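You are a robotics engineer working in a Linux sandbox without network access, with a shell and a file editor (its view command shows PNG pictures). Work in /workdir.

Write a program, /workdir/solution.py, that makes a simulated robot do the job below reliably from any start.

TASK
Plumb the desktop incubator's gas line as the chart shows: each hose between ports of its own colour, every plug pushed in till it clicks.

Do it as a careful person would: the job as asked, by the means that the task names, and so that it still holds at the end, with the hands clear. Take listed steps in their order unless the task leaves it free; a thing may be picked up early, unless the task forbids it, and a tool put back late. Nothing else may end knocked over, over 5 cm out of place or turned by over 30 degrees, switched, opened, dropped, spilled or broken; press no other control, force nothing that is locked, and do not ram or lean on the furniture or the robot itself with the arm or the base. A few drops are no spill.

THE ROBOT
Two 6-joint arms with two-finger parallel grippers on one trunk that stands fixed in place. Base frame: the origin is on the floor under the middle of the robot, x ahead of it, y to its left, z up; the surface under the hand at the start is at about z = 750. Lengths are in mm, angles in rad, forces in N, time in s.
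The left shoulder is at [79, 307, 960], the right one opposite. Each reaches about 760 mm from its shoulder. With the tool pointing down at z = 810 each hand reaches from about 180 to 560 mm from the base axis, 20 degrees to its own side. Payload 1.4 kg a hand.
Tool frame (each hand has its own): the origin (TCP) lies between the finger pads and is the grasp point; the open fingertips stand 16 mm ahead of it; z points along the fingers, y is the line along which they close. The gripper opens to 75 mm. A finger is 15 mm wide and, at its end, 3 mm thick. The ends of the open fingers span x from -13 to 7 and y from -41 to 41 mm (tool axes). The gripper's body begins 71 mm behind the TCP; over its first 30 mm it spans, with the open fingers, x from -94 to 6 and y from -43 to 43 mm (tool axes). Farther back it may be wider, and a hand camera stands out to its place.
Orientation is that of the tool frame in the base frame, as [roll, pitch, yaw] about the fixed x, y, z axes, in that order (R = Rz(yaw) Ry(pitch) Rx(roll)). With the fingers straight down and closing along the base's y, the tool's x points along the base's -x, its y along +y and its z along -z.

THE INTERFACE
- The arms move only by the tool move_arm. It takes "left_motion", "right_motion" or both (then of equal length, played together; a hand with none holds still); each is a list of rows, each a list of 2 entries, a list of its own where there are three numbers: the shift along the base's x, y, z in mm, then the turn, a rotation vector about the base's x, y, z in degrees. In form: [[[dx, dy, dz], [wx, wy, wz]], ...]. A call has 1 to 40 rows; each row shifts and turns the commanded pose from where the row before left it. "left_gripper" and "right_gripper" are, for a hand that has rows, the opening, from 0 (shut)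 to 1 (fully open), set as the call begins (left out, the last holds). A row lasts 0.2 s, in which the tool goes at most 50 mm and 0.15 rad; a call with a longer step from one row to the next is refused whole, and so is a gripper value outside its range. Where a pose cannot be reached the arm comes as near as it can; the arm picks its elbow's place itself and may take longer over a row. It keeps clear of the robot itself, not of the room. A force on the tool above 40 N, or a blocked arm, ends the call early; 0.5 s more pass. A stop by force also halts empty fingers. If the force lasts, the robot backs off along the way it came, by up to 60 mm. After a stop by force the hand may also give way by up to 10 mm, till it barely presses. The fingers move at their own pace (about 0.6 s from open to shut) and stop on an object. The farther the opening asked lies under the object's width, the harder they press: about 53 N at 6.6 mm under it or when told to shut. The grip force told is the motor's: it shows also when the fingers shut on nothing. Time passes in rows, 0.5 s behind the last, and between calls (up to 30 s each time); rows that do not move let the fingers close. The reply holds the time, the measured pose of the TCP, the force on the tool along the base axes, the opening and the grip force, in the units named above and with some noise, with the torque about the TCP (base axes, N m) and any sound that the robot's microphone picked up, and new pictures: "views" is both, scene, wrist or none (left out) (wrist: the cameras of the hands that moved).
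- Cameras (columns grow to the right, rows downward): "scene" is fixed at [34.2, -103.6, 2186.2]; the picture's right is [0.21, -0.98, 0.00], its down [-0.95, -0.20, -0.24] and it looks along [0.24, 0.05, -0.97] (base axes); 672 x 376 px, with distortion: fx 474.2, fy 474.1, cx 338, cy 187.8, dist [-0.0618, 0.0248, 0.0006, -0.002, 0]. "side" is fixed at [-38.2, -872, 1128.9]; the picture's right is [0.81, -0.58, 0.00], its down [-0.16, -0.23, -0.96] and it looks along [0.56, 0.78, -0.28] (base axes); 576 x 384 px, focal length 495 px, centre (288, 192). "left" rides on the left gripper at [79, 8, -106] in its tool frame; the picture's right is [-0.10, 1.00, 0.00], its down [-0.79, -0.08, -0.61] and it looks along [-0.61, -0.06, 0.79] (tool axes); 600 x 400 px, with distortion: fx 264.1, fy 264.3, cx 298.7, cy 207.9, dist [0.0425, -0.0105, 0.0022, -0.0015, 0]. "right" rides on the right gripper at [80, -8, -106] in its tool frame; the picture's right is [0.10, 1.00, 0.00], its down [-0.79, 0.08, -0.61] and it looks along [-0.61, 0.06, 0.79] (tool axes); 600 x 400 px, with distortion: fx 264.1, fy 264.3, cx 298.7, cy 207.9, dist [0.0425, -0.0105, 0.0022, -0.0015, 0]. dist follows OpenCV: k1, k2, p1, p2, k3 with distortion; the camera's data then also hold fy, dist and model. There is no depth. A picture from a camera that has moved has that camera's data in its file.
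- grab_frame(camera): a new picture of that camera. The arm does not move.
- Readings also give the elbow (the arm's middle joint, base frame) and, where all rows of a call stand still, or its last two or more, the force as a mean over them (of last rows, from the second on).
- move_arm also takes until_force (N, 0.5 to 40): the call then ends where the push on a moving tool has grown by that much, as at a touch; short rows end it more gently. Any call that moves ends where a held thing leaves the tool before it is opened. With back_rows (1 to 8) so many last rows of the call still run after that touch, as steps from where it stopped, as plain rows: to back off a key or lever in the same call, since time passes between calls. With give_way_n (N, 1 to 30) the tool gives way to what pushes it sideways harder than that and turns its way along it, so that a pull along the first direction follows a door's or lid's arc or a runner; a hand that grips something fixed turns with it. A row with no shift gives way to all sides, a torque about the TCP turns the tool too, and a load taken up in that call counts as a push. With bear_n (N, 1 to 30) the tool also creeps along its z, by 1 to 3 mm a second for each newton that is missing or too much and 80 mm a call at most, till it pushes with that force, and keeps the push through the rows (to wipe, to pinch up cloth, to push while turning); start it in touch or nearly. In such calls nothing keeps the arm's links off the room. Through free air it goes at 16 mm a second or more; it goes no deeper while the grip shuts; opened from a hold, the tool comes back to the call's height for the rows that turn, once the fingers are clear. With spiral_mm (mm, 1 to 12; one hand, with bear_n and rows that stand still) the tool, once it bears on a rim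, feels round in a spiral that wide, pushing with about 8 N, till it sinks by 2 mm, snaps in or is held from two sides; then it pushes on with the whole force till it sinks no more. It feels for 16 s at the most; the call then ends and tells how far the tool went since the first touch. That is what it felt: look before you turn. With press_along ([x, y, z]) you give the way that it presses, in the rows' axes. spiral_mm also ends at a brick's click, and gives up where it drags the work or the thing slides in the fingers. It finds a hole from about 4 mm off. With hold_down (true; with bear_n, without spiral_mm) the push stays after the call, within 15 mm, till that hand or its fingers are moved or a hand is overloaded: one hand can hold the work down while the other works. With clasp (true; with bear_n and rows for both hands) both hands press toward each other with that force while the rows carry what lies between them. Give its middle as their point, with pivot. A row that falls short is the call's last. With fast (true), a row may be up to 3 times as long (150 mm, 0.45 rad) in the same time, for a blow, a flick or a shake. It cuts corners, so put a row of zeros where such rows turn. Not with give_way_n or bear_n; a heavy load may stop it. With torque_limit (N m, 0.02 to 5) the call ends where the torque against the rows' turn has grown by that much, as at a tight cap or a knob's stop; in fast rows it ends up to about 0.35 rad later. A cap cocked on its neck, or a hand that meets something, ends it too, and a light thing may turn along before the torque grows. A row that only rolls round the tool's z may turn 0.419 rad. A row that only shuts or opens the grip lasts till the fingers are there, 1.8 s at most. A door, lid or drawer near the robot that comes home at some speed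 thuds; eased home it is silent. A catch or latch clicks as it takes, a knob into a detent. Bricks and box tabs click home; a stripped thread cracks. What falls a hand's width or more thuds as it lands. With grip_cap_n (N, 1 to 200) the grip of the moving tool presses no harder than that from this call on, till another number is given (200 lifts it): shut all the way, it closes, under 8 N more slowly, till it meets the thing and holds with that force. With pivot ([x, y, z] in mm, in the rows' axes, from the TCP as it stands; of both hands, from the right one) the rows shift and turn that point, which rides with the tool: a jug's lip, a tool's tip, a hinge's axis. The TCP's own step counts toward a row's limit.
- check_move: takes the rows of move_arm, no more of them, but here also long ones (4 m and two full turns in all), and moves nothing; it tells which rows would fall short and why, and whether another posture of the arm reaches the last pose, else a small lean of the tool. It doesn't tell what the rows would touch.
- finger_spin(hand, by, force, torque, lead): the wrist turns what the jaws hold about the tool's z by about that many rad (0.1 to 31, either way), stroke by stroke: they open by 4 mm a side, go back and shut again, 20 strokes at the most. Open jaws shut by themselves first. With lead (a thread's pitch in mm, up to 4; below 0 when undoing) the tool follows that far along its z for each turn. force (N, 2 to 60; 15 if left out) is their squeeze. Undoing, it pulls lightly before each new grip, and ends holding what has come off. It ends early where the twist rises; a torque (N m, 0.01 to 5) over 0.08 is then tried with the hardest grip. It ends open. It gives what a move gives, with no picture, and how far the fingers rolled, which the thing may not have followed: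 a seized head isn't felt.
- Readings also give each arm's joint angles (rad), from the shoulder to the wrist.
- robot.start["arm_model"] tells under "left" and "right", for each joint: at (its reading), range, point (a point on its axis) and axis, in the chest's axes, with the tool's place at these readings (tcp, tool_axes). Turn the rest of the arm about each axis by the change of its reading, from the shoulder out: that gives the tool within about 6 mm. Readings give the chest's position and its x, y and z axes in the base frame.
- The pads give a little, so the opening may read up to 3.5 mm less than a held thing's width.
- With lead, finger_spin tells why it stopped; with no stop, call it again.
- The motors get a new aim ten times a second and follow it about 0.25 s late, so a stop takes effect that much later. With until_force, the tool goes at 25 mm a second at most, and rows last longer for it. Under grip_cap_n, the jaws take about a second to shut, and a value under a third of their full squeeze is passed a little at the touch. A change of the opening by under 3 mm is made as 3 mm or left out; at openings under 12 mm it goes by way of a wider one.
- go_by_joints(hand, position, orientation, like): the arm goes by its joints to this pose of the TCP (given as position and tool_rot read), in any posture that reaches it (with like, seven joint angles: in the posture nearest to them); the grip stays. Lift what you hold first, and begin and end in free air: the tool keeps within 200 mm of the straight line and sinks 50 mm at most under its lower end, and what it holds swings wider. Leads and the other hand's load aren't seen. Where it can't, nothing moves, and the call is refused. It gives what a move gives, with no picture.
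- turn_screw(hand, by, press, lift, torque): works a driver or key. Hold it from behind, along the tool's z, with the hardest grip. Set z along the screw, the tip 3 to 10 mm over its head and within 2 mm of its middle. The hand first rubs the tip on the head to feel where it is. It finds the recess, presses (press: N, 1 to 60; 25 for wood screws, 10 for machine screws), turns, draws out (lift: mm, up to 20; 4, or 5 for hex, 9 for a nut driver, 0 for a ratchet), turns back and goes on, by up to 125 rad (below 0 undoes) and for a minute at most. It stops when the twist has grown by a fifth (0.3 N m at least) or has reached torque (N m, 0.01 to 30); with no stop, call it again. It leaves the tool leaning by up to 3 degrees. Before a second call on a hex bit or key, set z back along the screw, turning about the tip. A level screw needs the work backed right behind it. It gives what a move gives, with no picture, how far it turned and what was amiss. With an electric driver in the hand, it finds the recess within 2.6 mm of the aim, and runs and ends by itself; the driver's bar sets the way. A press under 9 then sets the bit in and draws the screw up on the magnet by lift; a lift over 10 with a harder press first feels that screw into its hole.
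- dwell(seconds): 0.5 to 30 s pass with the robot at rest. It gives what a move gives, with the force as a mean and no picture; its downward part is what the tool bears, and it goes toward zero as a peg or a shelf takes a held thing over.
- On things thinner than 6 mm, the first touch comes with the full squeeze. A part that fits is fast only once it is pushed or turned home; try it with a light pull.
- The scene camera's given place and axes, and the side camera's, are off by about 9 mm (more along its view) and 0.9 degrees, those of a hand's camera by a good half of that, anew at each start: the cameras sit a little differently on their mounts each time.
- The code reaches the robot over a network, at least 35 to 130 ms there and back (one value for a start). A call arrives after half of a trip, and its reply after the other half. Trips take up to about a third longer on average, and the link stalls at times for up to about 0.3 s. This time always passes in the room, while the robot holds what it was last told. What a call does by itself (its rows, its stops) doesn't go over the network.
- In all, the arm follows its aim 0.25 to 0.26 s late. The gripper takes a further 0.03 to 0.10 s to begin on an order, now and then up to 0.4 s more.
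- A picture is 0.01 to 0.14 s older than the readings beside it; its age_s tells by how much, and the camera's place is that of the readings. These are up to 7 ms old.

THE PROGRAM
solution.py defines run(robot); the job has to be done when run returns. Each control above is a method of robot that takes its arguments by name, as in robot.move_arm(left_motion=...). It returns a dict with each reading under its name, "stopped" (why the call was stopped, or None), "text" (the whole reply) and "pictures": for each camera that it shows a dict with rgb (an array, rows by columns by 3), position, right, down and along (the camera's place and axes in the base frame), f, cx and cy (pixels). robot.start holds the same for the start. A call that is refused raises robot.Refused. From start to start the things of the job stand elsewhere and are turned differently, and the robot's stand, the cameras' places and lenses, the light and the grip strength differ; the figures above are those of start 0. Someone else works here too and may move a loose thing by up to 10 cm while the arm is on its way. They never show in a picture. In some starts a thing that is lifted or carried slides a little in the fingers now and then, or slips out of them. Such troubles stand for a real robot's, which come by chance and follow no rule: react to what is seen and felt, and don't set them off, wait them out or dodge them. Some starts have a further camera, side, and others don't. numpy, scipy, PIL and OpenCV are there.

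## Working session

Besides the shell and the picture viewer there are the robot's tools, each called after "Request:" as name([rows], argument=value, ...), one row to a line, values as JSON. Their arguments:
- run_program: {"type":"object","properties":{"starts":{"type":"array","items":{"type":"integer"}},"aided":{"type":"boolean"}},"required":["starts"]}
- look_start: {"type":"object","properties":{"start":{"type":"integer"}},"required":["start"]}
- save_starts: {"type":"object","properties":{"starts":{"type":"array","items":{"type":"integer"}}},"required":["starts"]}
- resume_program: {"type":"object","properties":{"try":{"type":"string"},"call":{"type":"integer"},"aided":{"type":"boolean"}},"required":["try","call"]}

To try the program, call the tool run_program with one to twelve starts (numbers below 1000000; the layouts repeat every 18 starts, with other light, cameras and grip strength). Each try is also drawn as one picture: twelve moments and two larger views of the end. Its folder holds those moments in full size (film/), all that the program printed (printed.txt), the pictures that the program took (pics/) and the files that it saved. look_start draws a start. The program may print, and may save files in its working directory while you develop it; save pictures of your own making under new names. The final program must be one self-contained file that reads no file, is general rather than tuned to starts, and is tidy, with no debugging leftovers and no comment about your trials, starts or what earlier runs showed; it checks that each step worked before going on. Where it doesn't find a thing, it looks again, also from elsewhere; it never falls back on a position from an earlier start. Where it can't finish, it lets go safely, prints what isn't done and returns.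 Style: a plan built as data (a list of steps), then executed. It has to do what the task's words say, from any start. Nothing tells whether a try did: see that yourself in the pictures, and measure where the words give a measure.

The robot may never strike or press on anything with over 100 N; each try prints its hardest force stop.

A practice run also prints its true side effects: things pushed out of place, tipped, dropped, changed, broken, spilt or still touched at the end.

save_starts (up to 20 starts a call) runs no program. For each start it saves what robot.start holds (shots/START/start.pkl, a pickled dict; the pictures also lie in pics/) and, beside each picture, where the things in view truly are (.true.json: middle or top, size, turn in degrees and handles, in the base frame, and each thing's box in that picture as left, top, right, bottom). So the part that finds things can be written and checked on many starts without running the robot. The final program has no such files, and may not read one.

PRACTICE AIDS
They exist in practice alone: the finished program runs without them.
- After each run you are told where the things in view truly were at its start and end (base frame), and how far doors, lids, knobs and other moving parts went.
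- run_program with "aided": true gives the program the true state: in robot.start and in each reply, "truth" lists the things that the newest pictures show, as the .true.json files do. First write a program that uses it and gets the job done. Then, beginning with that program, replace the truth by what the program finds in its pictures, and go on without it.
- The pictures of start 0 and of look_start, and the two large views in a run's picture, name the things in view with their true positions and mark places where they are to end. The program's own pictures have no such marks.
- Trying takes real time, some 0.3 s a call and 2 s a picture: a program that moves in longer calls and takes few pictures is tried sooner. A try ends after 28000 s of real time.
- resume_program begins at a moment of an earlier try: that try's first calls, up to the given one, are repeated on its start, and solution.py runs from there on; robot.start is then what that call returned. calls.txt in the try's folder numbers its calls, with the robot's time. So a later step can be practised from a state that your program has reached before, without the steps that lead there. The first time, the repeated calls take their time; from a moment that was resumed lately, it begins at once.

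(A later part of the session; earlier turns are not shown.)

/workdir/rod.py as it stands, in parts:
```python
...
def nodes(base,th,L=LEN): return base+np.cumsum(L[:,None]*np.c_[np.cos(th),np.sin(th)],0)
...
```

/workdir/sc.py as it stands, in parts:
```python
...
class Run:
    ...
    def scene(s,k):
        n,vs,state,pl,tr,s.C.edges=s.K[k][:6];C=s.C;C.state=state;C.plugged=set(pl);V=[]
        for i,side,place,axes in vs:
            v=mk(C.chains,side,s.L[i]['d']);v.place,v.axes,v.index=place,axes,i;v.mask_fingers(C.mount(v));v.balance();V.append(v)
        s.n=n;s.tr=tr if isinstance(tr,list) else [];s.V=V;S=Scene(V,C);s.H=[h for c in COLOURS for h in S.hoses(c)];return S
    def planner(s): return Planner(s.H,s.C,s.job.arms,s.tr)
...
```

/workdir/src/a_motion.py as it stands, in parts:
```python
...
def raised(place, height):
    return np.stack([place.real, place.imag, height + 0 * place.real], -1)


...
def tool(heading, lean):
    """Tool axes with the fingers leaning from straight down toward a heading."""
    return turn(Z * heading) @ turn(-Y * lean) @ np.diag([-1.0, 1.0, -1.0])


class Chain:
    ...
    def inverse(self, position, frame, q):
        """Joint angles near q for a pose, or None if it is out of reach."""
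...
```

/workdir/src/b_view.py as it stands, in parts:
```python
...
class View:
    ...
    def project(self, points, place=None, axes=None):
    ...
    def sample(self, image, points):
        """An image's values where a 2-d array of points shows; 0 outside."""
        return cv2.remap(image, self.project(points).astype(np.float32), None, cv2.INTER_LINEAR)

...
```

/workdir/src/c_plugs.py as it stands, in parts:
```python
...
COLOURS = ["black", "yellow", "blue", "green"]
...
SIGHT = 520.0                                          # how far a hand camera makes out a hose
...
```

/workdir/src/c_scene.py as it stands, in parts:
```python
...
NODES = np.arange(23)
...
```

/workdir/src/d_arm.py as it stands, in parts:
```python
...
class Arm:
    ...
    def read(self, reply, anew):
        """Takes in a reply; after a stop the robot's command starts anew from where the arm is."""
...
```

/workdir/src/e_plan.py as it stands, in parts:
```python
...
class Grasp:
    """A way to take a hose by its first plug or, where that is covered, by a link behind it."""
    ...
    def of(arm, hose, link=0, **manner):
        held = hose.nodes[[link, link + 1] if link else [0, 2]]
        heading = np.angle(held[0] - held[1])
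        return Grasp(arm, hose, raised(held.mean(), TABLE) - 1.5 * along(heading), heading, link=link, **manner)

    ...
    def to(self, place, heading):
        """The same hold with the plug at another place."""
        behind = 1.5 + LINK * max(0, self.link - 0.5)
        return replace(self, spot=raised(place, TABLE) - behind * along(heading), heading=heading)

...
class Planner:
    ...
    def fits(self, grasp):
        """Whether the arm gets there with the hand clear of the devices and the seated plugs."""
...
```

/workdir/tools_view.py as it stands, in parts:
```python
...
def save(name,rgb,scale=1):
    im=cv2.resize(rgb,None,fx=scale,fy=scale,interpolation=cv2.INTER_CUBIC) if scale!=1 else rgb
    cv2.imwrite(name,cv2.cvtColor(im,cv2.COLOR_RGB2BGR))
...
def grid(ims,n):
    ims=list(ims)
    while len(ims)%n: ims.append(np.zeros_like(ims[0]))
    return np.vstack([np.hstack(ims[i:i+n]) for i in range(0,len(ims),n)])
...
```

```bash
cd /workdir && cat src/d_arm.py; cat sc.py dry.py nn.py
```

```text
# ---------------------------------------------------------------- moving

class Unreachable(Exception):
    pass


class Arm:
    """One arm, steered by joint angles on top of the relative rows that the robot takes."""

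    def __init__(self, robot, side, calibration, arms):
        self.robot, self.side, self.calibration, self.arms = robot, side, calibration, arms
        self.chain, self.sign = calibration.chains[side], 1 if side == "left" else -1
        self.play, self.sounds = np.zeros(6), ""
        self.read(robot.start, True)

    def call(self, control, **arguments):
        reply = getattr(self.robot, control)(**arguments)
        self.sounds += str(reply.get("heard") or "")
        return reply

    def read(self, reply, anew):
        """Takes in a reply; after a stop the robot's command starts anew from where the arm is."""
        self.reply, self.gap = reply, reply[f"{self.side}_finger_gap"]
        rough = np.array(reply[f"{self.side}_joint angles"])[JOINTS]
        frame = Rotation.from_euler("xyz", reply[f"{self.side}_tool_rot"]).as_matrix()
        exact = self.chain.inverse(np.array(reply[f"{self.side}_position"]), frame, rough)
        self.q = rough if exact is None else exact
        if anew:
            self.aim, self.command, self.adrift = self.q, self.chain.forward(self.q)[:2], reply is not self.robot.start

    def anchor(self):
        """In free air, makes the robot's command known again after a stop has left it unsure."""
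        if self.adrift:
            position, frame, _ = self.chain.forward(self.q)
            position, angles = position.round(1), Rotation.from_matrix(frame).as_euler("xyz").round(3)
            try:
                reply = self.call("go_by_joints", hand=self.side, position=position.tolist(), orientation=angles.tolist(),
                                  like=list(self.reply[f"{self.side}_joint angles"]))
            except self.robot.Refused as error:
                note("anchor refused", error)
                return
            self.aim, self.adrift = self.q, False
            self.command = position, Rotation.from_euler("xyz", angles).as_matrix()
            self.read(reply, False)

    def errors(self, q):
        return self.calibration.offsets(self.side, q) + self.play

    def pose(self):
        """Where the tool truly is."""
        return self.chain.forward(self.q + self.errors(self.q))[:2]

    def joints(self, position, frame, near=None):
        """The readings at which the tool truly has this pose."""
        q = self.chain.inverse(position, frame, self.q if near is None else near)
        if q is None:
            raise Unreachable
        return np.clip(q - self.errors(q), *(self.chain.limits + [0.03, -0.03]).T)

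    def waypoint(self, position, frame, near):
        """The readings for a pose on the way, shifted as far as it takes to be within reach and off the robot's body."""
        for _ in range(12):
            try:
                q = self.joints(position, frame, near)
            except Unreachable:
                q = None
            if q is None or q[2] < 0.35:
                position = position + 10 * along(np.angle(flat(self.chain.points[0] - position)))
            elif self.chain.clearance(q) < 10:
                position = position + (13 - self.chain.clearance(q)) * X
            else:
                return q
        raise Unreachable

    def spring(self, q, point, force):
        """How far the joints' aim must lead for a point of the tool to push with this force."""
        _, frame, jacobian = self.chain.forward(q + self.errors(q))
        return jacobian.T @ np.r_[force, np.cross(frame @ point, force)] / 1000 / STIFFNESS

    def follow(self, path, grip=None, fast=False, **options):
        """Sends the joints' aim along a path, one row or more for each of its points."""
        rows, longest = [], np.array([44, 0.13]) * (3 if fast else 1)
        for q in path:
            way = [self.chain.forward(w)[:2] for w in np.linspace(self.aim, q, 5)]
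            steps = [(np.linalg.norm(b[0] - a[0]), np.linalg.norm(rotvec(b[1] @ a[1].T))) for a, b in zip(way, way[1:])]
            for w in np.linspace(self.aim, q, int((4 * np.array(steps) / longest).max()) + 2)[1:]:
                position, frame, _ = self.chain.forward(w)
                shift = np.round(position - self.command[0], 1)
                swing = np.round(np.degrees(rotvec(frame @ self.command[1].T)), 1)
                self.command = self.command[0] + shift, turn(np.radians(swing)) @ self.command[1]
                rows.append([shift.tolist(), swing.tolist()])
            self.aim = q
        if grip is not None:
            options[f"{self.side}_gripper"] = grip
        if fast:
            options["fast"] = True
        for first in range(0, len(rows), 40):
            reply = self.call("move_arm", **{f"{self.side}_motion": rows[first:first + 40]}, **options)
            for arm in self.arms.values():
                arm.read(reply, bool(reply["stopped"]) or arm is self and "out of reach" in reply["text"])
            if reply["stopped"]:
                break
        return reply

    def line(self, poses, step):
        """Joint angles along straight lines from the tool's pose through these poses."""
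        (position, frame), path = self.pose(), [self.q]
        for goal, goal_frame in poses:
            swing = rotvec(goal_frame @ frame.T)
            count = int(max(np.linalg.norm(goal - position) / step, np.linalg.norm(swing) / 0.11)) + 1
            for t in np.linspace(0, 1, count + 1)[1:]:
                path.append(self.waypoint(position + (goal - position) * t, turn(swing * t) @ frame, path[-1]))
            position, frame = goal, goal_frame
        return path

    def go(self, *poses, step=35, **options):
        """Moves through poses, leading each joint by the lag that its friction causes."""
        path = np.array(self.line(poses, step))
        lag, led = np.clip(self.aim - self.q, -FRICTION, FRICTION), []
        for before, q in zip(path, path[1:]):
            lag = np.clip(lag + 4 * (q - before), -FRICTION, FRICTION)
            led.append(q + lag)
        return self.follow(led + led[-1:], **options)

    def grip(self, opening):
        return self.follow([self.aim] * 4, grip=opening)

    def view(self):
        """The picture that came with the last reply, or a new one."""
        if self.side not in self.reply.get("pictures", {}):
            self.reply = {**self.reply, **self.call("grab_frame", camera=self.side)}
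        return View(self.reply, self.side, self.q)

    def look(self, learn=False):
        """A picture, placed by the ports in it; the arm's own place is corrected likewise."""
        view = self.view()
        self.play = self.calibration.register(view, learn)
        return view

    def land(self, point, goal, frame, way, press):
        """Runs a point of the tool steadily along a way into touch at a goal; returns where it rests."""
        end = self.joints(goal + 2 * way / np.linalg.norm(way) - frame @ point, frame)
        travel = end - self.joints(goal - way - frame @ point, frame)
        begin, lag = end - np.sign(travel) * np.maximum(np.abs(travel), 0.015), FRICTION * np.sign(travel)
        spring = self.spring(end, point, press)
        self.follow([begin - lag] * 3 + list(np.linspace(begin, end, 6) + lag) + [end + lag + k * spring for k in (0.5, 1, 1, 1)])
        position, frame = self.pose()
        return position + frame @ point
# rebuild the scans of a run; draw top views
import sys,time
from tools_view import *
src=open('solution.py').read();exec(src[:src.index('_view = Arm.view')])
def mk(chains,n,d):
    q=chains[n].inverse(np.array(d[n+'_position']),Rotation.from_euler('xyz',d[n+'_tool_rot']).as_matrix(),np.array(d[n+'_joint angles'])[JOINTS]);return View(d,n,q)
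class FR:
    def __init__(s,st): s.start=st
def show(st): return [(a,(g.arm.side,g.spot[:2].round().tolist(),round(np.degrees(g.heading)),g.link,round(np.degrees(g.lean)),g.gap,bool(g.flip)) if isinstance(g,Grasp) else g,*r) for a,g,*r in st]
class Run:
    def __init__(s,name):
        s.L=rlog(name);s.K=pickle.load(open(f'runs/{name}/keep.pkl','rb'));s.job=Job(FR(s.L[0]['d']));s.C=s.job.calibration
    def scene(s,k):
        n,vs,state,pl,tr,s.C.edges=s.K[k][:6];C=s.C;C.state=state;C.plugged=set(pl);V=[]
        for i,side,place,axes in vs:
            v=mk(C.chains,side,s.L[i]['d']);v.place,v.axes,v.index=place,axes,i;v.mask_fingers(C.mount(v));v.balance();V.append(v)
        s.n=n;s.tr=tr if isinstance(tr,list) else [];s.V=V;S=Scene(V,C);s.H=[h for c in COLOURS for h in S.hoses(c)];return S
    def planner(s): return Planner(s.H,s.C,s.job.arms,s.tr)
RGB={'black':(0,0,0),'yellow':(220,180,0),'blue':(30,80,255),'green':(0,160,40)}
def top(S,H=(),sc=1.5,ylim=(-620,620),extra=()):
    im=np.full((250,700,3),255.)
    for c in COLOURS:
        ch=S.charts[c];a=np.where(np.abs(ch-.5)<.01,.04,ch)[...,None];im=im*(1-a)+a*np.array(RGB[c])
    im=cv2.resize(im.astype(np.uint8),None,fx=sc,fy=sc);px=lambda p:(int(((p[1]+700)/2+.5)*sc),int(((p[0]-120)/2+.5)*sc))
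    for h in H:
        for z in h.nodes[2:-2]: cv2.circle(im,px([z.real,z.imag]),1,(255,0,0),-1)
        for p in h.plugs:
            if p.port is None: col=(255,0,0) if p.score>0 else (255,0,255);cv2.circle(im,px(p.place),int(5*sc),col,1);cv2.line(im,px(p.place),px(p.place+27*along(p.heading)),col,1)
    for h in extra: cv2.polylines(im,[np.array([px([z.real,z.imag]) for z in h.nodes])],False,(0,200,220),1,cv2.LINE_AA)
    for k in range(14): cv2.circle(im,px(S.calibration.port(k)),4,RGB[PORT_COLOURS[k]],-1 if k in S.calibration.plugged else 1)
    return up(im[int(25*sc):int(228*sc),int((ylim[0]+700)/2*sc):int((ylim[1]+700)/2*sc)])
if __name__=='__main__':
    R=Run(sys.argv[1]);ims=[];plan='-p' in sys.argv
    for k in ([int(a) for a in sys.argv[2:] if a!='-p'] or range(len(R.K))):
        t=time.time();S=R.scene(k);t1=time.time();im=top(S,R.H,sc=1.2);cv2.putText(im,f'{k}:{R.n}',(4,235),0,.6,(255,0,0),2);im[-1]=0;ims.append(im)
        if plan:
            st=R.planner().steps();print(k,S.costs,round(t1-t,1),round(time.time()-t1,1),show(st));print('\n'.join(NOTES));NOTES.clear()
    save('tmp/a.png',grid(ims,2))
# kinematic stand-in robot: checks row limits, joint limits and exceptions in the motion code
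exec(open('sc.py').read().split("if __name__")[0])
class Fake:
    class Refused(Exception): pass
    def __init__(s,st): s.start=st;s.d=dict(st,stopped=None,text='');s.ch={n:Chain(st,n) for n in('left','right')};s.n=0;s.rows=0;s.worst=9
    def go_by_joints(s,**k): return dict(s.d)
    def move_arm(s,**k):
        s.n+=1;f=3 if k.get('fast') else 1;s.d['heard']='snap' if f>1 else None
        for n in ('left','right'):
            assert len(k.get(n+'_motion',[]))<=40
            if n+'_gripper' in k: s.d[n+'_finger_gap']=max(GAP[0]*(s.d[n+'_position'][2]<800),75*k[n+'_gripper'])
            for a,b in k.get(n+'_motion',[]):
                assert np.linalg.norm(a)<50*f and np.linalg.norm(np.radians(b))<.15*f;s.rows+=1
                s.d[n+'_position']=np.add(s.d[n+'_position'],a);R=Rotation.from_rotvec(b,degrees=True)*Rotation.from_euler('xyz',s.d[n+'_tool_rot']);s.d[n+'_tool_rot']=R.as_euler('xyz')
                q=np.array(s.d[n+'_joint angles']);w=s.ch[n].inverse(s.d[n+'_position'],R.as_matrix(),q[JOINTS]);q[JOINTS]=w;s.d[n+'_joint angles']=q
                m=min((w-s.ch[n].limits[:,0]).min(),(s.ch[n].limits[:,1]-w).min())
                if m<0: print('limit',n,f,w.round(2).tolist())
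        return dict(s.d)
GAP=[15]
R=Run(sys.argv[1] if len(sys.argv)>1 else '015_start7');F=Fake(R.L[0]['d']);job=Job(F);R.job=job;R.C=C=job.calibration
Arm.look=lambda self,learn=False:R.V[0];fit0=fit_plug
def land(self,point,goal,frame,way,press,old=Arm.land):
    old(self,point,goal,frame,way,press);return goal
Arm.land=land
for k in [int(a) for a in sys.argv[2:]] or (0,9,18):
    fit_plug=fit0;Scene=globals().get('Scene0',Scene);S=R.scene(k);refit_plug=lambda v,p:replace(p,score=1,dip=.17*(k%2))
    Scene0=Scene;Scene=lambda v,c:S
    for a in job.arms.values(): job.park(a)
    Arm.look=lambda self,learn=False:__import__('copy').copy(R.V[0]);held_plug=lambda v,m,mid,ax:(mid+27*ax,ax,2)
    H=job.scan();job.planner=Planner(H,C,job.arms,job.setbacks);st=job.planner.steps();print(show(st));GAP[0]=4 if st[0][1].link else 15
    for a,*g in st: getattr(job,a)(*g)
    job.take(st[0][1]);job.carry(np.array([450,st[0][1].spot[1],800]),st[0][1].frame);job.recover()
print('calls',F.n,'rows',F.rows,[n for n in NOTES if 'STUCK' in n or 'LOST' in n])
import sys,re
# compact notes: one line per take
r=sys.argv[1];out=[];cur=''
for l in open(f'runs/{r}/notes.txt'):
    m=re.match(r'\[(\d+)\] +(.*)',l.rstrip())
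    if not m: continue
    n,t=m.groups();t=re.sub(r' +',' ',t).replace('[ ','[').replace('humidifier ','h').replace('splitter ','s').replace('incubator ','i').replace('filter ','f').replace("'",'')
    if t.startswith(('hoses','order','costs')):
        if '-v' in sys.argv: out+=[cur,f'   {t}'];cur=''
    elif t.startswith('TAKE'): out.append(cur);cur=f'[{n}] '+re.sub(r' t [\d.]+| lean 32| gap 31.0','',t[5:])
    elif t.startswith('push'): cur+=' P'+t.split()[1]+('*' if 'snap' in t else '')
    elif t.startswith('land'): cur+=' l'+(re.sub(r'\.\d*','',t[t.index('['):]) if '-l' in sys.argv else '')
    elif t.startswith('down'): cur+=' d'+re.sub(r'\.\d*','',t[5:])
    elif t.startswith('pre'): cur+=' pre'+t.split()[-1]
    elif t.startswith('stand'): cur+=' L'+t.split()[-2]+('?'+t.split()[-1])*(float(t.split()[-1])<1.5)
    elif t.startswith('gap'): cur+=' g'+t[4:]
    else: cur+=' '+t.replace('Failed','')[:70]
import textwrap
O=[o for o in out+[cur] if o]
if "-s" in sys.argv: O=[re.sub(r" d\[[^]]*\]| g1[45]\.\d| l(?= )| pre(0.9\d*|1.0)| L3[0-3]|\.\d(?=[] ])|\.(?=[] ])","",o).replace("left","L").replace("right","R").replace("SEAT ",">").replace("  "," ") for o in O]
O=[re.sub(r"( SHORT row \d+ \(row \d+: the arm would meet the robots body; short by \d+ ?m?)+"," BODY",o).replace("FAILED ","X").replace("something is in the fingers way","in way").replace("the fingers do not hold what they should","hold").replace("the hose holds the hand back","held back") for o in O]
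O=[re.sub(r"STOP stopped in row \d+ \(\w+ hand\): the force on the tool passed its ?l?i?","STOP",o).replace(" gap 20","") for o in O]
print("\n".join(O))
```

```bash
cd /workdir && python3 nn.py 024_start29 -s; for s in 18 19 31 32 34; do echo == $s; python3 nn.py 024_start$s -s | grep -E "LAY|X\(" ; done; nproc; free -g
```

```text
 survey 14 [504 0 357] [302 458 700]
[23] black L [461 332] 21 pre0.86 >fIN P26 P31*
[44] black L [438 388 ] 26 >gas OUT P26*
[63] green R [386 -190 ] -8 >hB IN +50 P26 P31*
[84] green R [429 -117] 30 >sB P26*
[104] blue R [430 -427] 27 >hA OUT P26 P31*
[125] blue R [418 -389 ] -53 >iA P26*
[143] green R [424 -305] 9 STOP>iB P26*
[164] green R [482 -206] 38 link 4 g3 LAY [418 -281 ] 34
[181] green R [484 -177] 51 link 6 g3 LAY [418 -281 ] 34
[198] green R [483 -203] 38 link 6 g3 LAY [418 -309 ] 34 X(held back)
[215] green R [481 -205] 36 link 6 lean 0 g3 LAY [443 -281 ] 34
[232] green R [478 -227] 27 link 6 g3 LAY [443 -309 ] 34
[249] green R [482 -302] -4 link 3 g3 LAY [418 -277] 34
[266] blue L [377 -6] -9 >sA -100 P26*
[284] blue R [408 -88] -46 >hA IN L34 P26 P31*
[304] green R [480 -221] 36 link 4 g3 LAY [418 -280] 34
[321] green R [481 -224] 37 link 5 g3 LAY [418 -280] 34
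[338] green R [481 -230] 18 link 3 g3 LAY [418 -280] 34
[355] green R [481 -220] 42 link 6 g2 LAY [418 -280] 34
[372] green R [411 -267] 47 >hB OUT L35 P26 P31*
[393] yellow L [381 222] 23 >sTEST P26 P31*
[412] yellow L [454 162] 51 link 6 g3 LAY [442 -65] -34
[430] yellow R [429 61] 57 link 4 g3 LAY [442 -65] -34
[448] yellow L [475 0] 9 link 6 g2 LAY [442 -65] -34
[464] yellow R [460 -39] -3 pre0.89 >gas check IN L43?1 P26 P31*
[482] black L [322 30] -19 link 3 lean 0 g3 LAY [416 224] 0
[498] black L [458 223] 28 link 5 g3 LAY [417 159] -34
[516] black L [431 187] -42 pre0.85 >fOUT P26 P31*
[538] black L [434 126] -27 link 3 g3 LAY [441 166] -34
[555] black L [442 160] -26 pre0.79 >sIN P26 P31*
== 18
[139] green R [367 -247] 9 link 3 lean 0 g3 LAY [448 16] 17
[215] green R [485 -262] 22 link 3 g3 LAY [425 -279] 34
[271] black L [367 87] -36 link 3 g3 LAY [422 225] 0
[311] black L [337 58] -67 link 3 g3 LAY [447 169] -34
[347] green R [374 -227] -72 pre0.74 g0 X(hold)
[362] green R [434 -173] -52 link 3 lean 0 g3 LAY [394 -173] -34
[379] green R [365 -194] -74 lean 16 LAY [394 -173] -34
== 19
[122] blue L [409 -45] -58 link 3 g3 LAY [480 -50] -17
[245] green R [474 -88] 23 link 3 g3 LAY [452 -119] 34
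[280] blue R [437 -376] 18 link 4 g2 LAY [420 -196] 17
[317] blue R [377 -369] -77 link 6 g3 LAY [474 -300] -34
[353] black L [390 136] 34 link 5 lean 0 g2 LAY [455 274] 0
[392] black L [418 107] -39 link 4 g2 LAY [455 218] -34
== 31
[258] blue R [505 -372] 11 link 6 g3 LAY [483 -290] 0
[274] blue R [435 -386] -62 link 5 g3 LAY [426 -192 ] -34
[310] blue R [380 -279] -64 link 3 g3 LAY [483 -298] -34
== 32
[168] yellow L [396 257] 63 link 3 g3 LAY [479 99] 17
[253] green R [375 -126] -11 STOP>hB IN STOPX(held back)
[291] green R [388 -97] -74 lean 16 LAY [448 -102] -34
== 34
[239] green R [442 -86] 51 link 4 g1 LAY [437 -197] 17
[278] black L [378 179] -16 link 3 lean 0 g3 LAY [432 303] 0
[316] black L [365 129] -60 pre0.79/dip10 >sIN L28 P26 P31 P36 P26 P31 P36 L34 P26 P31 P36 L37 P26 P31 P36 L38 P26 P31 P36 X(the plug did not click)
2
               total        used        free      shared  buff/cache   available
Mem:               3           0           3           0           0           3
Swap:              0           0           0
```

```bash
cd /workdir && python3 sc.py 024_start35 0 8 14 18 22 25 && python3 nn.py 024_start35 -s
```

```text
 survey 14 [507 -0 385 ] [400 482 700]
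[23] black L [428 425] -16 >gas OUT P26*
[42] black L [481 331] -3 pre0.87 >fIN P26*
[61] green R [384 -312] -13 >iB P26*
[80] green R [402 -258 ] 30 >hB OUT P26 P31*
[102] black L [346 127] 28 pre0.89 >fOUT P26 P31*
[124] black L [394 85] -58 pre0.87 >sIN P26*
[144] blue L [398 17] -17 >sA -50 P26 P31*
[166] blue R [387 -50] -56 >hA IN P26*
[183] green R [362 -123] -32 >sB P26*
[203] green R [342 -144] -79 lean 0 LAY [385 -143 ] -34
[221] green R [393 -143] -64 >hB IN P26 P31*
[242] blue R [462 -396] -15 link 4 lean 0 X("in way")
[256] blue R [462 -396] -17 link 3 g3 LAY [383 -203] 34
[273] blue R [383 -215] 54 >hA OUT L35 P26*
[292] blue R [397 -315] -48 >iA L38 P26*
[311] yellow L [406 182] -18 link 7 lean 0 g3 LAY [444 -34] -34
[327] yellow L [443 116] 31 link 8 lean 0 g3 LAY [444 -21] 0
[344] yellow R [396 92] 58 link 8 lean 0 g3 LAY [444 -34] -34
[360] yellow R [446 141] 64 link 9 lean 0 g3 LAY [416 -118] -34
[377] yellow L [370 86] 79 link 5 lean 0 X("in way")
[390] yellow L [370 88] 81 lean 0 LAY [355 7] -34
[408] yellow L [351 14] -23 >gas check IN P26*
[428] yellow L [440 79] 21 gap 26 g5 X(hold)
[452] yellow R [458 83] 22 link 3 g3 LAY [446 -3 ] 17
[469] yellow L [449 -1] 21 link 7 flip lean 0 X("in way")
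```

View /workdir/tmp/a.png

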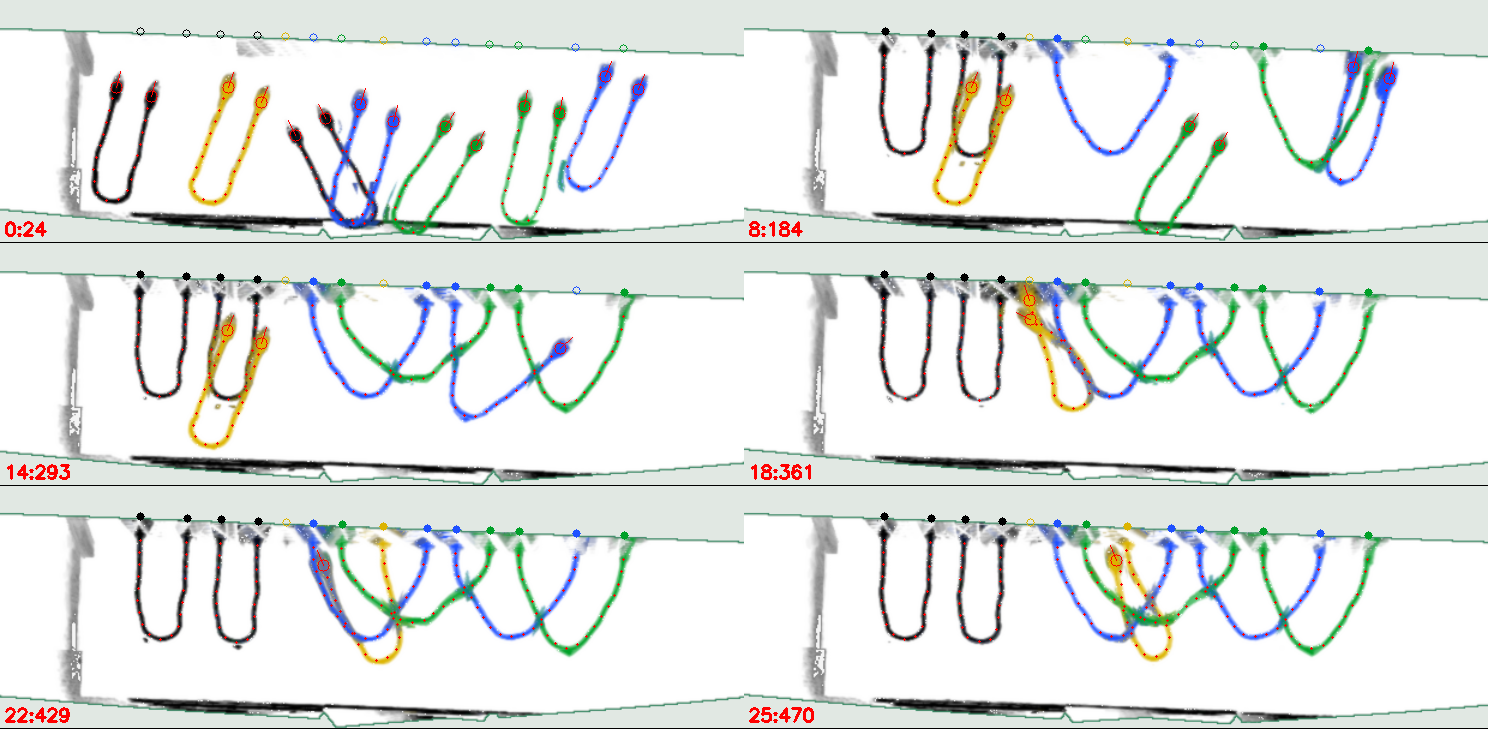

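```bash
cd /workdir && python3 sc.py 024_start29 0 4 5 6 7 8 12 15 19 21
```

```text
(no output)
```

View /workdir/tmp/a.png

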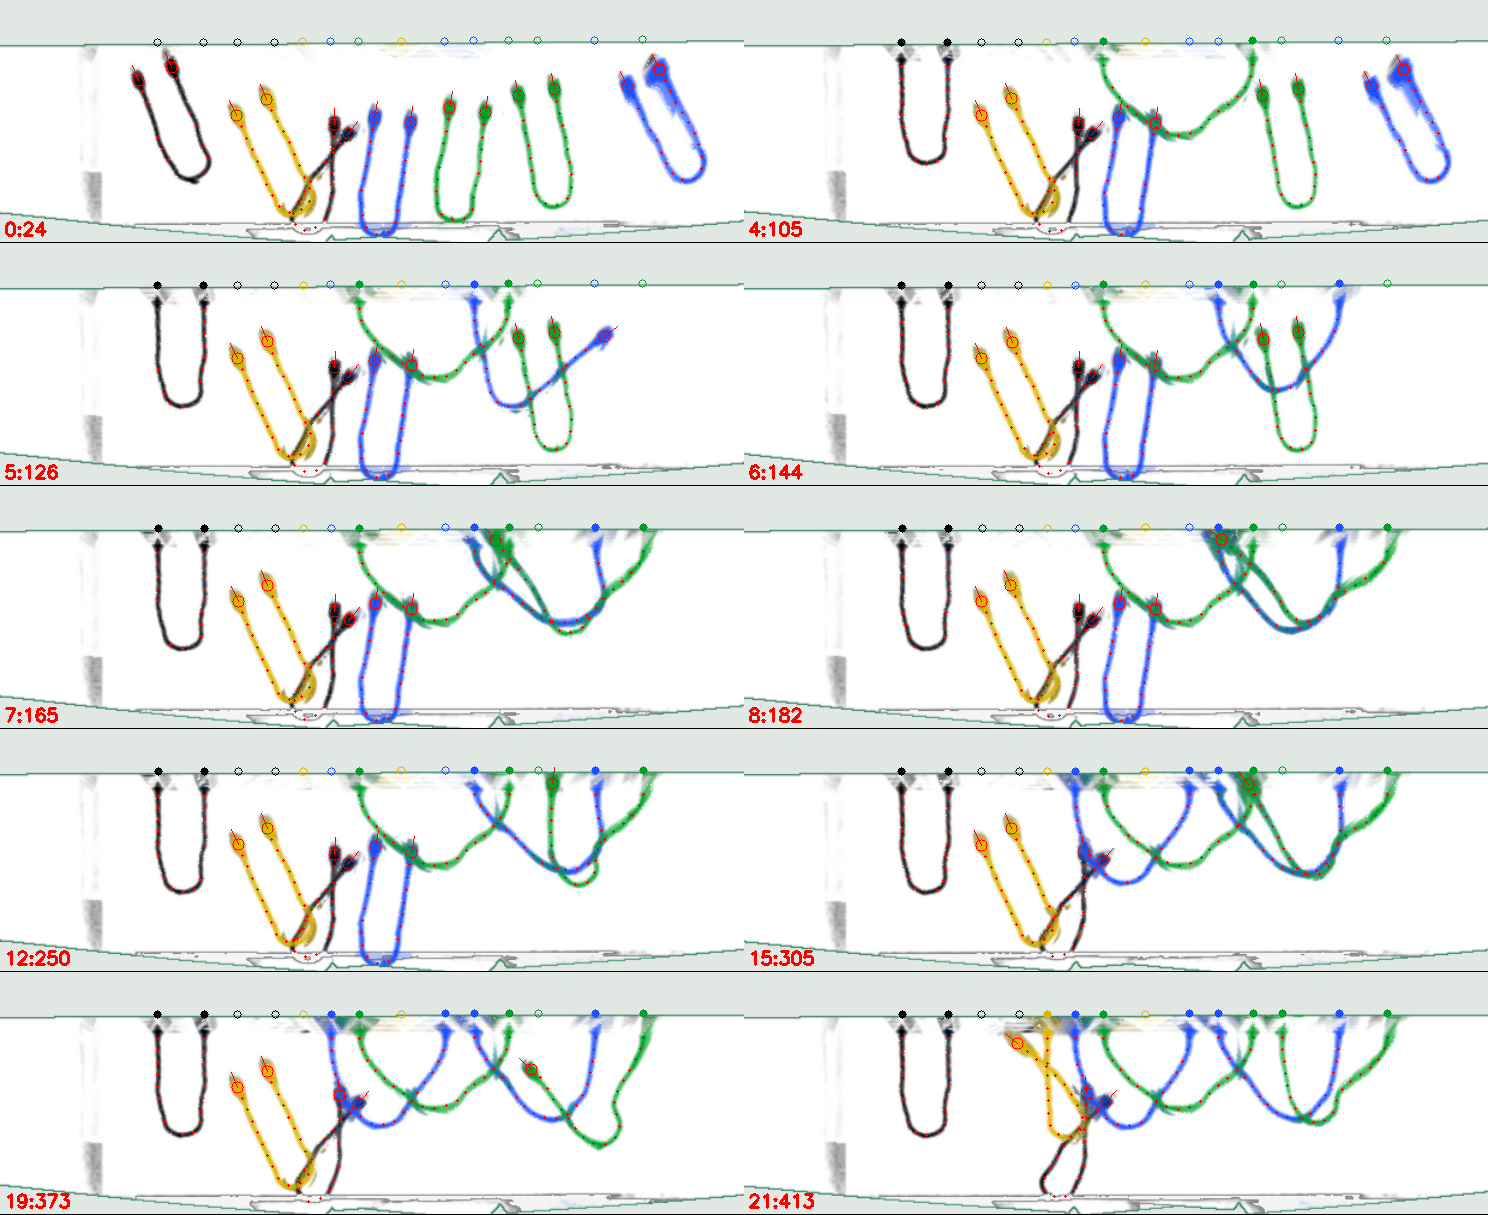

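```bash
cd /workdir && python3 nn.py 024_start25 -s | cut -c1-110; python3 sc.py 024_start25 0 8 12 13 14 15 18 26
```

```text
 survey 14 [547 0 507] [310 606 642]
[23] black L [468 520] -14 pre0.87 >gas OUT P26*
[41] black L [494 436] -12 pre0.85 >fIN P26 P31*
[63] green R [504 -186] 3 >hB OUT P26 P31*
[84] green R [498 -241] -19 >iB P26 P31 P36 L26 P26*
[112] green L [474 5] -24 >sB P26*
[130] green R [458 -37] -53 >hB IN P26 P31 P36 L29 P26 P31*
[158] blue R [492 -339] 23 >hA OUT P26 P31*
[178] blue R [451 -175] -45 lean 0/dip20 X("in way")
[192] blue R [451 -175] -45 lean 16 LAY [462 -207 ] -34
[209] blue R [466 -203] -49 >iA P26 P31*
[230] black L [449 259] 2 pre0.81 >fOUT P26*
[248] black L [462 213] -43 pre0.89 >sIN P26 P31 P36 L28 P26*
[276] blue L [379 159] 67 pre0.68 g4 X(hold)
[292] blue L [380 150] 109 link 8 flip lean 0 g3 LAY [460 26] 17
[309] blue L [396 159] 45 >sA -50 P26*
[327] blue L [432 139] 78 link 7 g2 LAY [485 56 ] -34
[344] blue L [431 136] 74 link 5 g3 LAY [460 28 ] -34
[361] blue L [449 140] 39 link 4 g2 LAY [460 28 ] -34
[378] blue L [443 146] 56 link 6 g3 LAY [460 28 ] -34
[395] blue L [436 159] 71 link 5 lean 0 g3 LAY [460 41] -17
[414] blue L [436 136] 57 link 5 lean 0 g3 LAY [485 42 ] -34
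[431] blue L [442 156] 84 link 7 lean 0 g3 LAY [485 84 ] -34
[448] blue L [432 222] 99 link 4 g2 LAY [485 55] -17
[465] yellow L [389 309] -22 link 5 lean 0 g3 LAY [460 44 ] 0
[483] yellow L [460 61] -16 >gas check IN -100 P26 P31*
[507] yellow L [368 309] 68 link 3 g3 LAY [429 262] 34
[524] yellow L [433 270] 42 >sTEST P26*
[542] blue L [442 157] 84 link 6 g3 LAY [461 27] -34
[567] blue R [427 157 ] 94 link 4 g4 LAY [485 27] -17 X(held back)
[584] blue L [430 171] 97 flip lean 16 LAY [396 -15] 34 X(held back)
```

View /workdir/tmp/a.png

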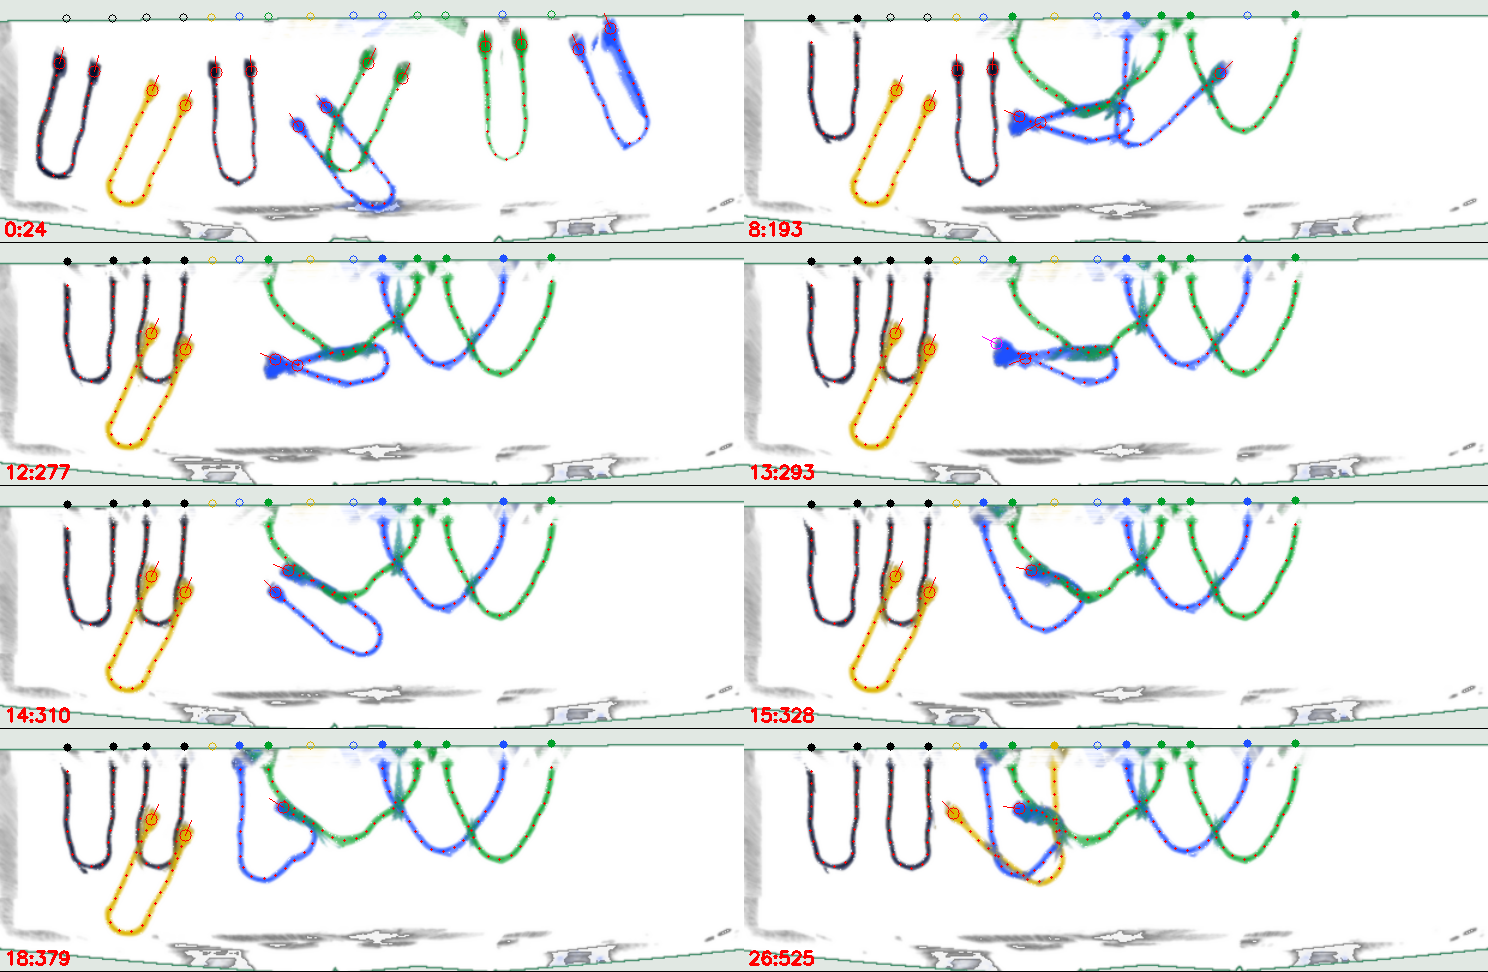

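```bash
cd /workdir && cat tools_view.py | head -40; cat > cr.py <<'E'
exec(open('sc.py').read().split("if __name__")[0])
def crossings(a,b):
    la,lb=np.diff(a.nodes)[:,None],np.diff(b.nodes)[None];d=b.nodes[None,:-1]-a.nodes[:-1,None]
    cr=lambda u,v:(u.conj()*v).imag
    s,t=cr(d,lb)/cr(la,lb),cr(d,la)/cr(la,lb)
    return [(i+s[i,j],j+t[i,j]) for i,j in np.argwhere((s>=0)&(s<1)&(t>=0)&(t<1))]
def unbroken(S,h,at,z):
    k=at+np.linspace(-.5,.5,21);p=np.interp(k,NODES,h.nodes);d=(p[-1]-p[0])/abs(p[-1]-p[0])
    pts=raised(p[:,None]+1j*d*np.arange(-6,6.1,1.),z);out=[]
    for v,im in S.views:
        dist=np.linalg.norm(v.place-pts[10,6])
        if v.sample(v.free,pts).min()>.99 and dist<SIGHT:
            pr=ndimage.uniform_filter1d(v.sample(im,pts)[...,COLOURS.index(h.plugs[0].colour)],4,axis=1).max(1);out.append((dist,pr.min()/max(pr.max(),.3),v))
    return sorted(out,key=lambda e:e[0])
ims=[]
for name in sys.argv[1:]:
    R=Run(name);S=R.scene(0)
    for a,b in combinations(R.H,2):
        for s,t in crossings(a,b):
            ua,ub=unbroken(S,a,s,756),unbroken(S,b,t,756)
            if not ua or not ub: continue
            p=raised(np.interp(s,NODES,a.nodes),756);v=ua[0][2];u=v.project(p)
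            im=cv2.getRectSubPix(np.clip(v.rgb*200,0,255).astype(np.uint8),(40,40),tuple(map(float,u)));im=cv2.resize(im,None,fx=4,fy=4,interpolation=cv2.INTER_CUBIC)
            for k,(h,uu) in enumerate(((a,ua),(b,ub))): cv2.putText(im,f'{h.plugs[0].colour[:3]} {np.mean([e[1] for e in uu[:3]]):.2f}',(2,14+15*k),0,.5,(255,0,0),1)
            cv2.putText(im,name[9:],(2,155),0,.5,(255,0,0),1);ims.append(im)
save('tmp/a.png',grid(ims,9))
E
python3 cr.py $(ls runs | grep -E '^02[34]')
```

```text
import pickle, numpy as np, cv2, sys, json
def load(s): return pickle.load(open(f'/workdir/shots/{s}/start.pkl','rb'))
def save(name,rgb,scale=1):
    im=cv2.resize(rgb,None,fx=scale,fy=scale,interpolation=cv2.INTER_CUBIC) if scale!=1 else rgb
    cv2.imwrite(name,cv2.cvtColor(im,cv2.COLOR_RGB2BGR))
def log(run):
    import glob
    return pickle.load(open(glob.glob(f'/workdir/runs/{run}*/log.pkl')[0],'rb'))
def grid(ims,n):
    ims=list(ims)
    while len(ims)%n: ims.append(np.zeros_like(ims[0]))
    return np.vstack([np.hstack(ims[i:i+n]) for i in range(0,len(ims),n)])
def up(im): return np.ascontiguousarray(im[::-1,::-1])
def plot(series,w=900,h=260,ylim=None,xs=None,title=''):
    im=np.full((h,w,3),255,np.uint8);cols=[(200,0,0),(0,130,0),(0,0,220),(200,120,0),(150,0,150),(0,150,150),(0,0,0)]
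    lo,hi=ylim or (min(map(np.min,series)),max(map(np.max,series)))
    st=10**np.floor(np.log10((hi-lo)/2.5))
    for y in np.arange(np.ceil(lo/st)*st,hi,st):
        v=int(h-8-(y-lo)/(hi-lo)*(h-16));cv2.line(im,(30,v),(w,v),(225,225,225));cv2.putText(im,f'{y:g}',(0,v+3),0,.35,(0,0,0))
    for s,c in zip(series,cols):
        x=np.arange(len(s)) if xs is None else np.array(xs);x=(x-x.min())/(x.max()-x.min())*(w-40)+35
        P=np.c_[x,h-8-(np.array(s)-lo)/(hi-lo)*(h-16)].astype(np.int32);cv2.polylines(im,[P],False,c,1,cv2.LINE_AA)
        for p in P: cv2.circle(im,tuple(map(int,p)),1,c,-1)
    cv2.putText(im,title,(40,14),0,.5,(0,0,0));return im
class Pic(dict):
    def __missing__(s,k):
        if k=='rgb': return cv2.cvtColor(cv2.imread(s['file']),cv2.COLOR_BGR2RGB)
        raise KeyError(k)
def rlog(name):
    import glob
    L=pickle.load(open(f'/workdir/runs/{name}/log.pkl','rb'))
    F={n:sorted(glob.glob(f'/workdir/runs/{name}/pics/*_{n}.png'),key=lambda f:int(f.split('/')[-1].split('_')[0])) for n in ('left','right','scene','side')}
    for l in L:
        P=l['d'].get('pictures') or {}
        for n in P:
            f=F[n].pop(0) if F[n] else None
            if 'rgb' not in P[n]: P[n]=Pic(P[n],file=f)
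            elif CHECK: CHECK.append(np.abs(P[n]['rgb'].astype(int)-Pic(file=f)['rgb']).max())
    return L
CHECK=[]/workdir/cr.py:5: RuntimeWarning: divide by zero encountered in divide
  s,t=cr(d,lb)/cr(la,lb),cr(d,la)/cr(la,lb)
```

View /workdir/tmp/a.png

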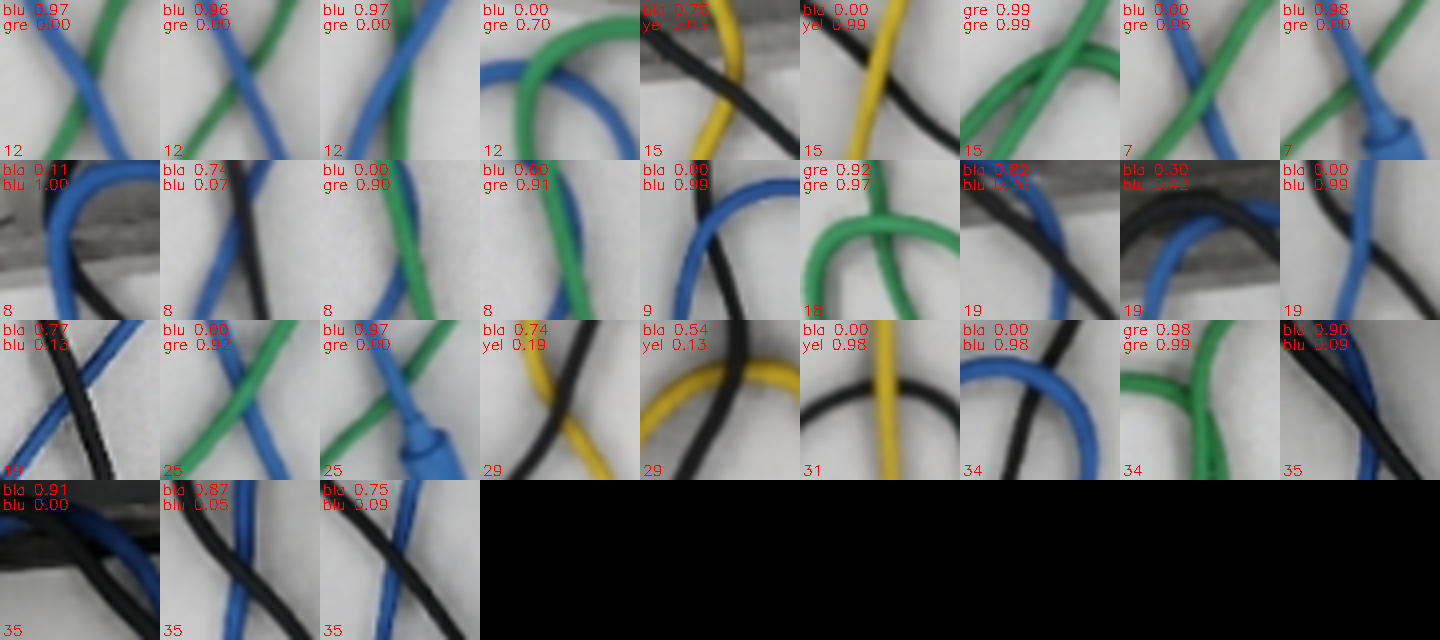

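```bash
cd /workdir && cp -r src tmp/src_v4 && cat > re2.py <<'E'
exec(open('sc.py').read().split("if __name__")[0])
R=Run('024_start25');S=R.scene(0);P=R.planner();h=R.H[0];arm=R.job.arms['left']
for lean in (40,32,26,16,0):
    print('lean',lean)
    for x in (350,400,450,490):
        row=[]
        for y in (-60,0,80,170,300,450):
            ok=[d for d in range(-130,131,10) if P.fits(replace(Grasp.of(arm,h).to(complex(x,y),np.radians(d)),lean=np.radians(lean)))]
            row.append(f'{min(ok):4d}..{max(ok):4d}' if ok else '    --    ')
        print(x,' |'.join(row))
for lean in (32,40,48):
    print(lean,[(y,arm.chain.inverse(np.array([x,y,798.]),tool(0,np.radians(lean)),arm.chain.rest).round(2).tolist()) for x,y in ((430,300),(530,-50),(430,-50))])
print(arm.chain.limits.round(2).tolist())
E
python3 re2.py
```

```text
lean 40
350 -130..  30 |-130..  40 |-120..  40 |-100..  60 | -80..  80 | -50.. 110
400 -130..  30 |-130..  40 |-120..  50 |-100..  60 | -80..  80 | -60.. 110
450 -110..  30 |-110..  40 |-110..  60 |-100..  70 | -80..  80 | -60.. 110
490  -90..  30 | -90..  40 | -90..  60 | -90..  70 | -90..  90 | -70..  90
lean 32
350 -130..  40 |-130..  40 |-130..  50 |-110..  60 | -90..  90 | -60.. 110
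400 -130..  40 |-130..  50 |-120..  60 |-110..  70 | -90..  90 | -70.. 110
450 -110..  30 |-110..  50 |-110..  60 |-110..  70 | -90..  90 | -70.. 110
490  -90..  20 | -90..  40 | -90..  60 | -90..  70 | -90..  90 | -70..  90
lean 26
350 -130..  50 |-130..  50 |-130..  60 |-120..  70 | -90..  90 | -70.. 120
400 -130..  40 |-130..  50 |-130..  60 |-120..  70 | -90..  90 | -70.. 120
450 -110..  30 |-110..  50 |-110..  70 |-110..  80 | -90..  90 | -70.. 110
490  -90..  20 | -90..  40 | -90..  70 | -90..  80 | -90..  90 | -80..  90
lean 16
350 -130..  50 |-130..  60 |-130..  60 |-130..  80 |-100.. 100 | -70.. 130
400 -130..  50 |-130..  60 |-130..  70 |-120..  80 |-100.. 100 | -80.. 130
450 -110..  30 |-120..  60 |-120..  70 |-120..  80 |-100.. 100 | -80.. 120
490     --     |-100..   0 |-100..  80 |-100..  90 | -90.. 100 | -80..  90
lean 0
350 -130..  60 |-130..  60 |-130..  70 |-130..  90 |-110.. 110 | -80.. 130
400 -130..  60 |-130..  70 |-130..  80 |-130..  90 |-110.. 110 | -90.. 130
450     --     |-130..  70 |-130..  80 |-130..  90 |-110.. 110 | -90.. 130
490     --     |    --     |-110..  80 |-110..  90 |-110.. 110 | -90.. 110
32 [(300, [0.0, 0.34, 2.29, -0.05, 1.57, 0.0]), (-50, [0.7, 1.18, 0.76, 0.76, 1.92, 0.62]), (-50, [0.83, 0.84, 1.41, 0.5, 1.97, 0.75])]
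40 [(300, [0.0, 0.3, 2.44, -0.3, 1.57, 0.0]), (-50, [0.72, 1.05, 1.06, 0.47, 2.01, 0.59]), (-50, [0.87, 0.78, 1.56, 0.3, 2.08, 0.73])]
48 [(300, [0.0, 0.3, 2.57, -0.57, 1.57, 0.0]), (-50, [0.75, 0.98, 1.28, 0.21, 2.1, 0.56]), (-50, [0.9, 0.75, 1.69, 0.09, 2.19, 0.7])]
[[-2.58, 3.02], [-1.54, 2.06], [0.03, 3.05], [-1.54, 1.54], [0.03, 3.11], [-2.06, 2.06]]
```

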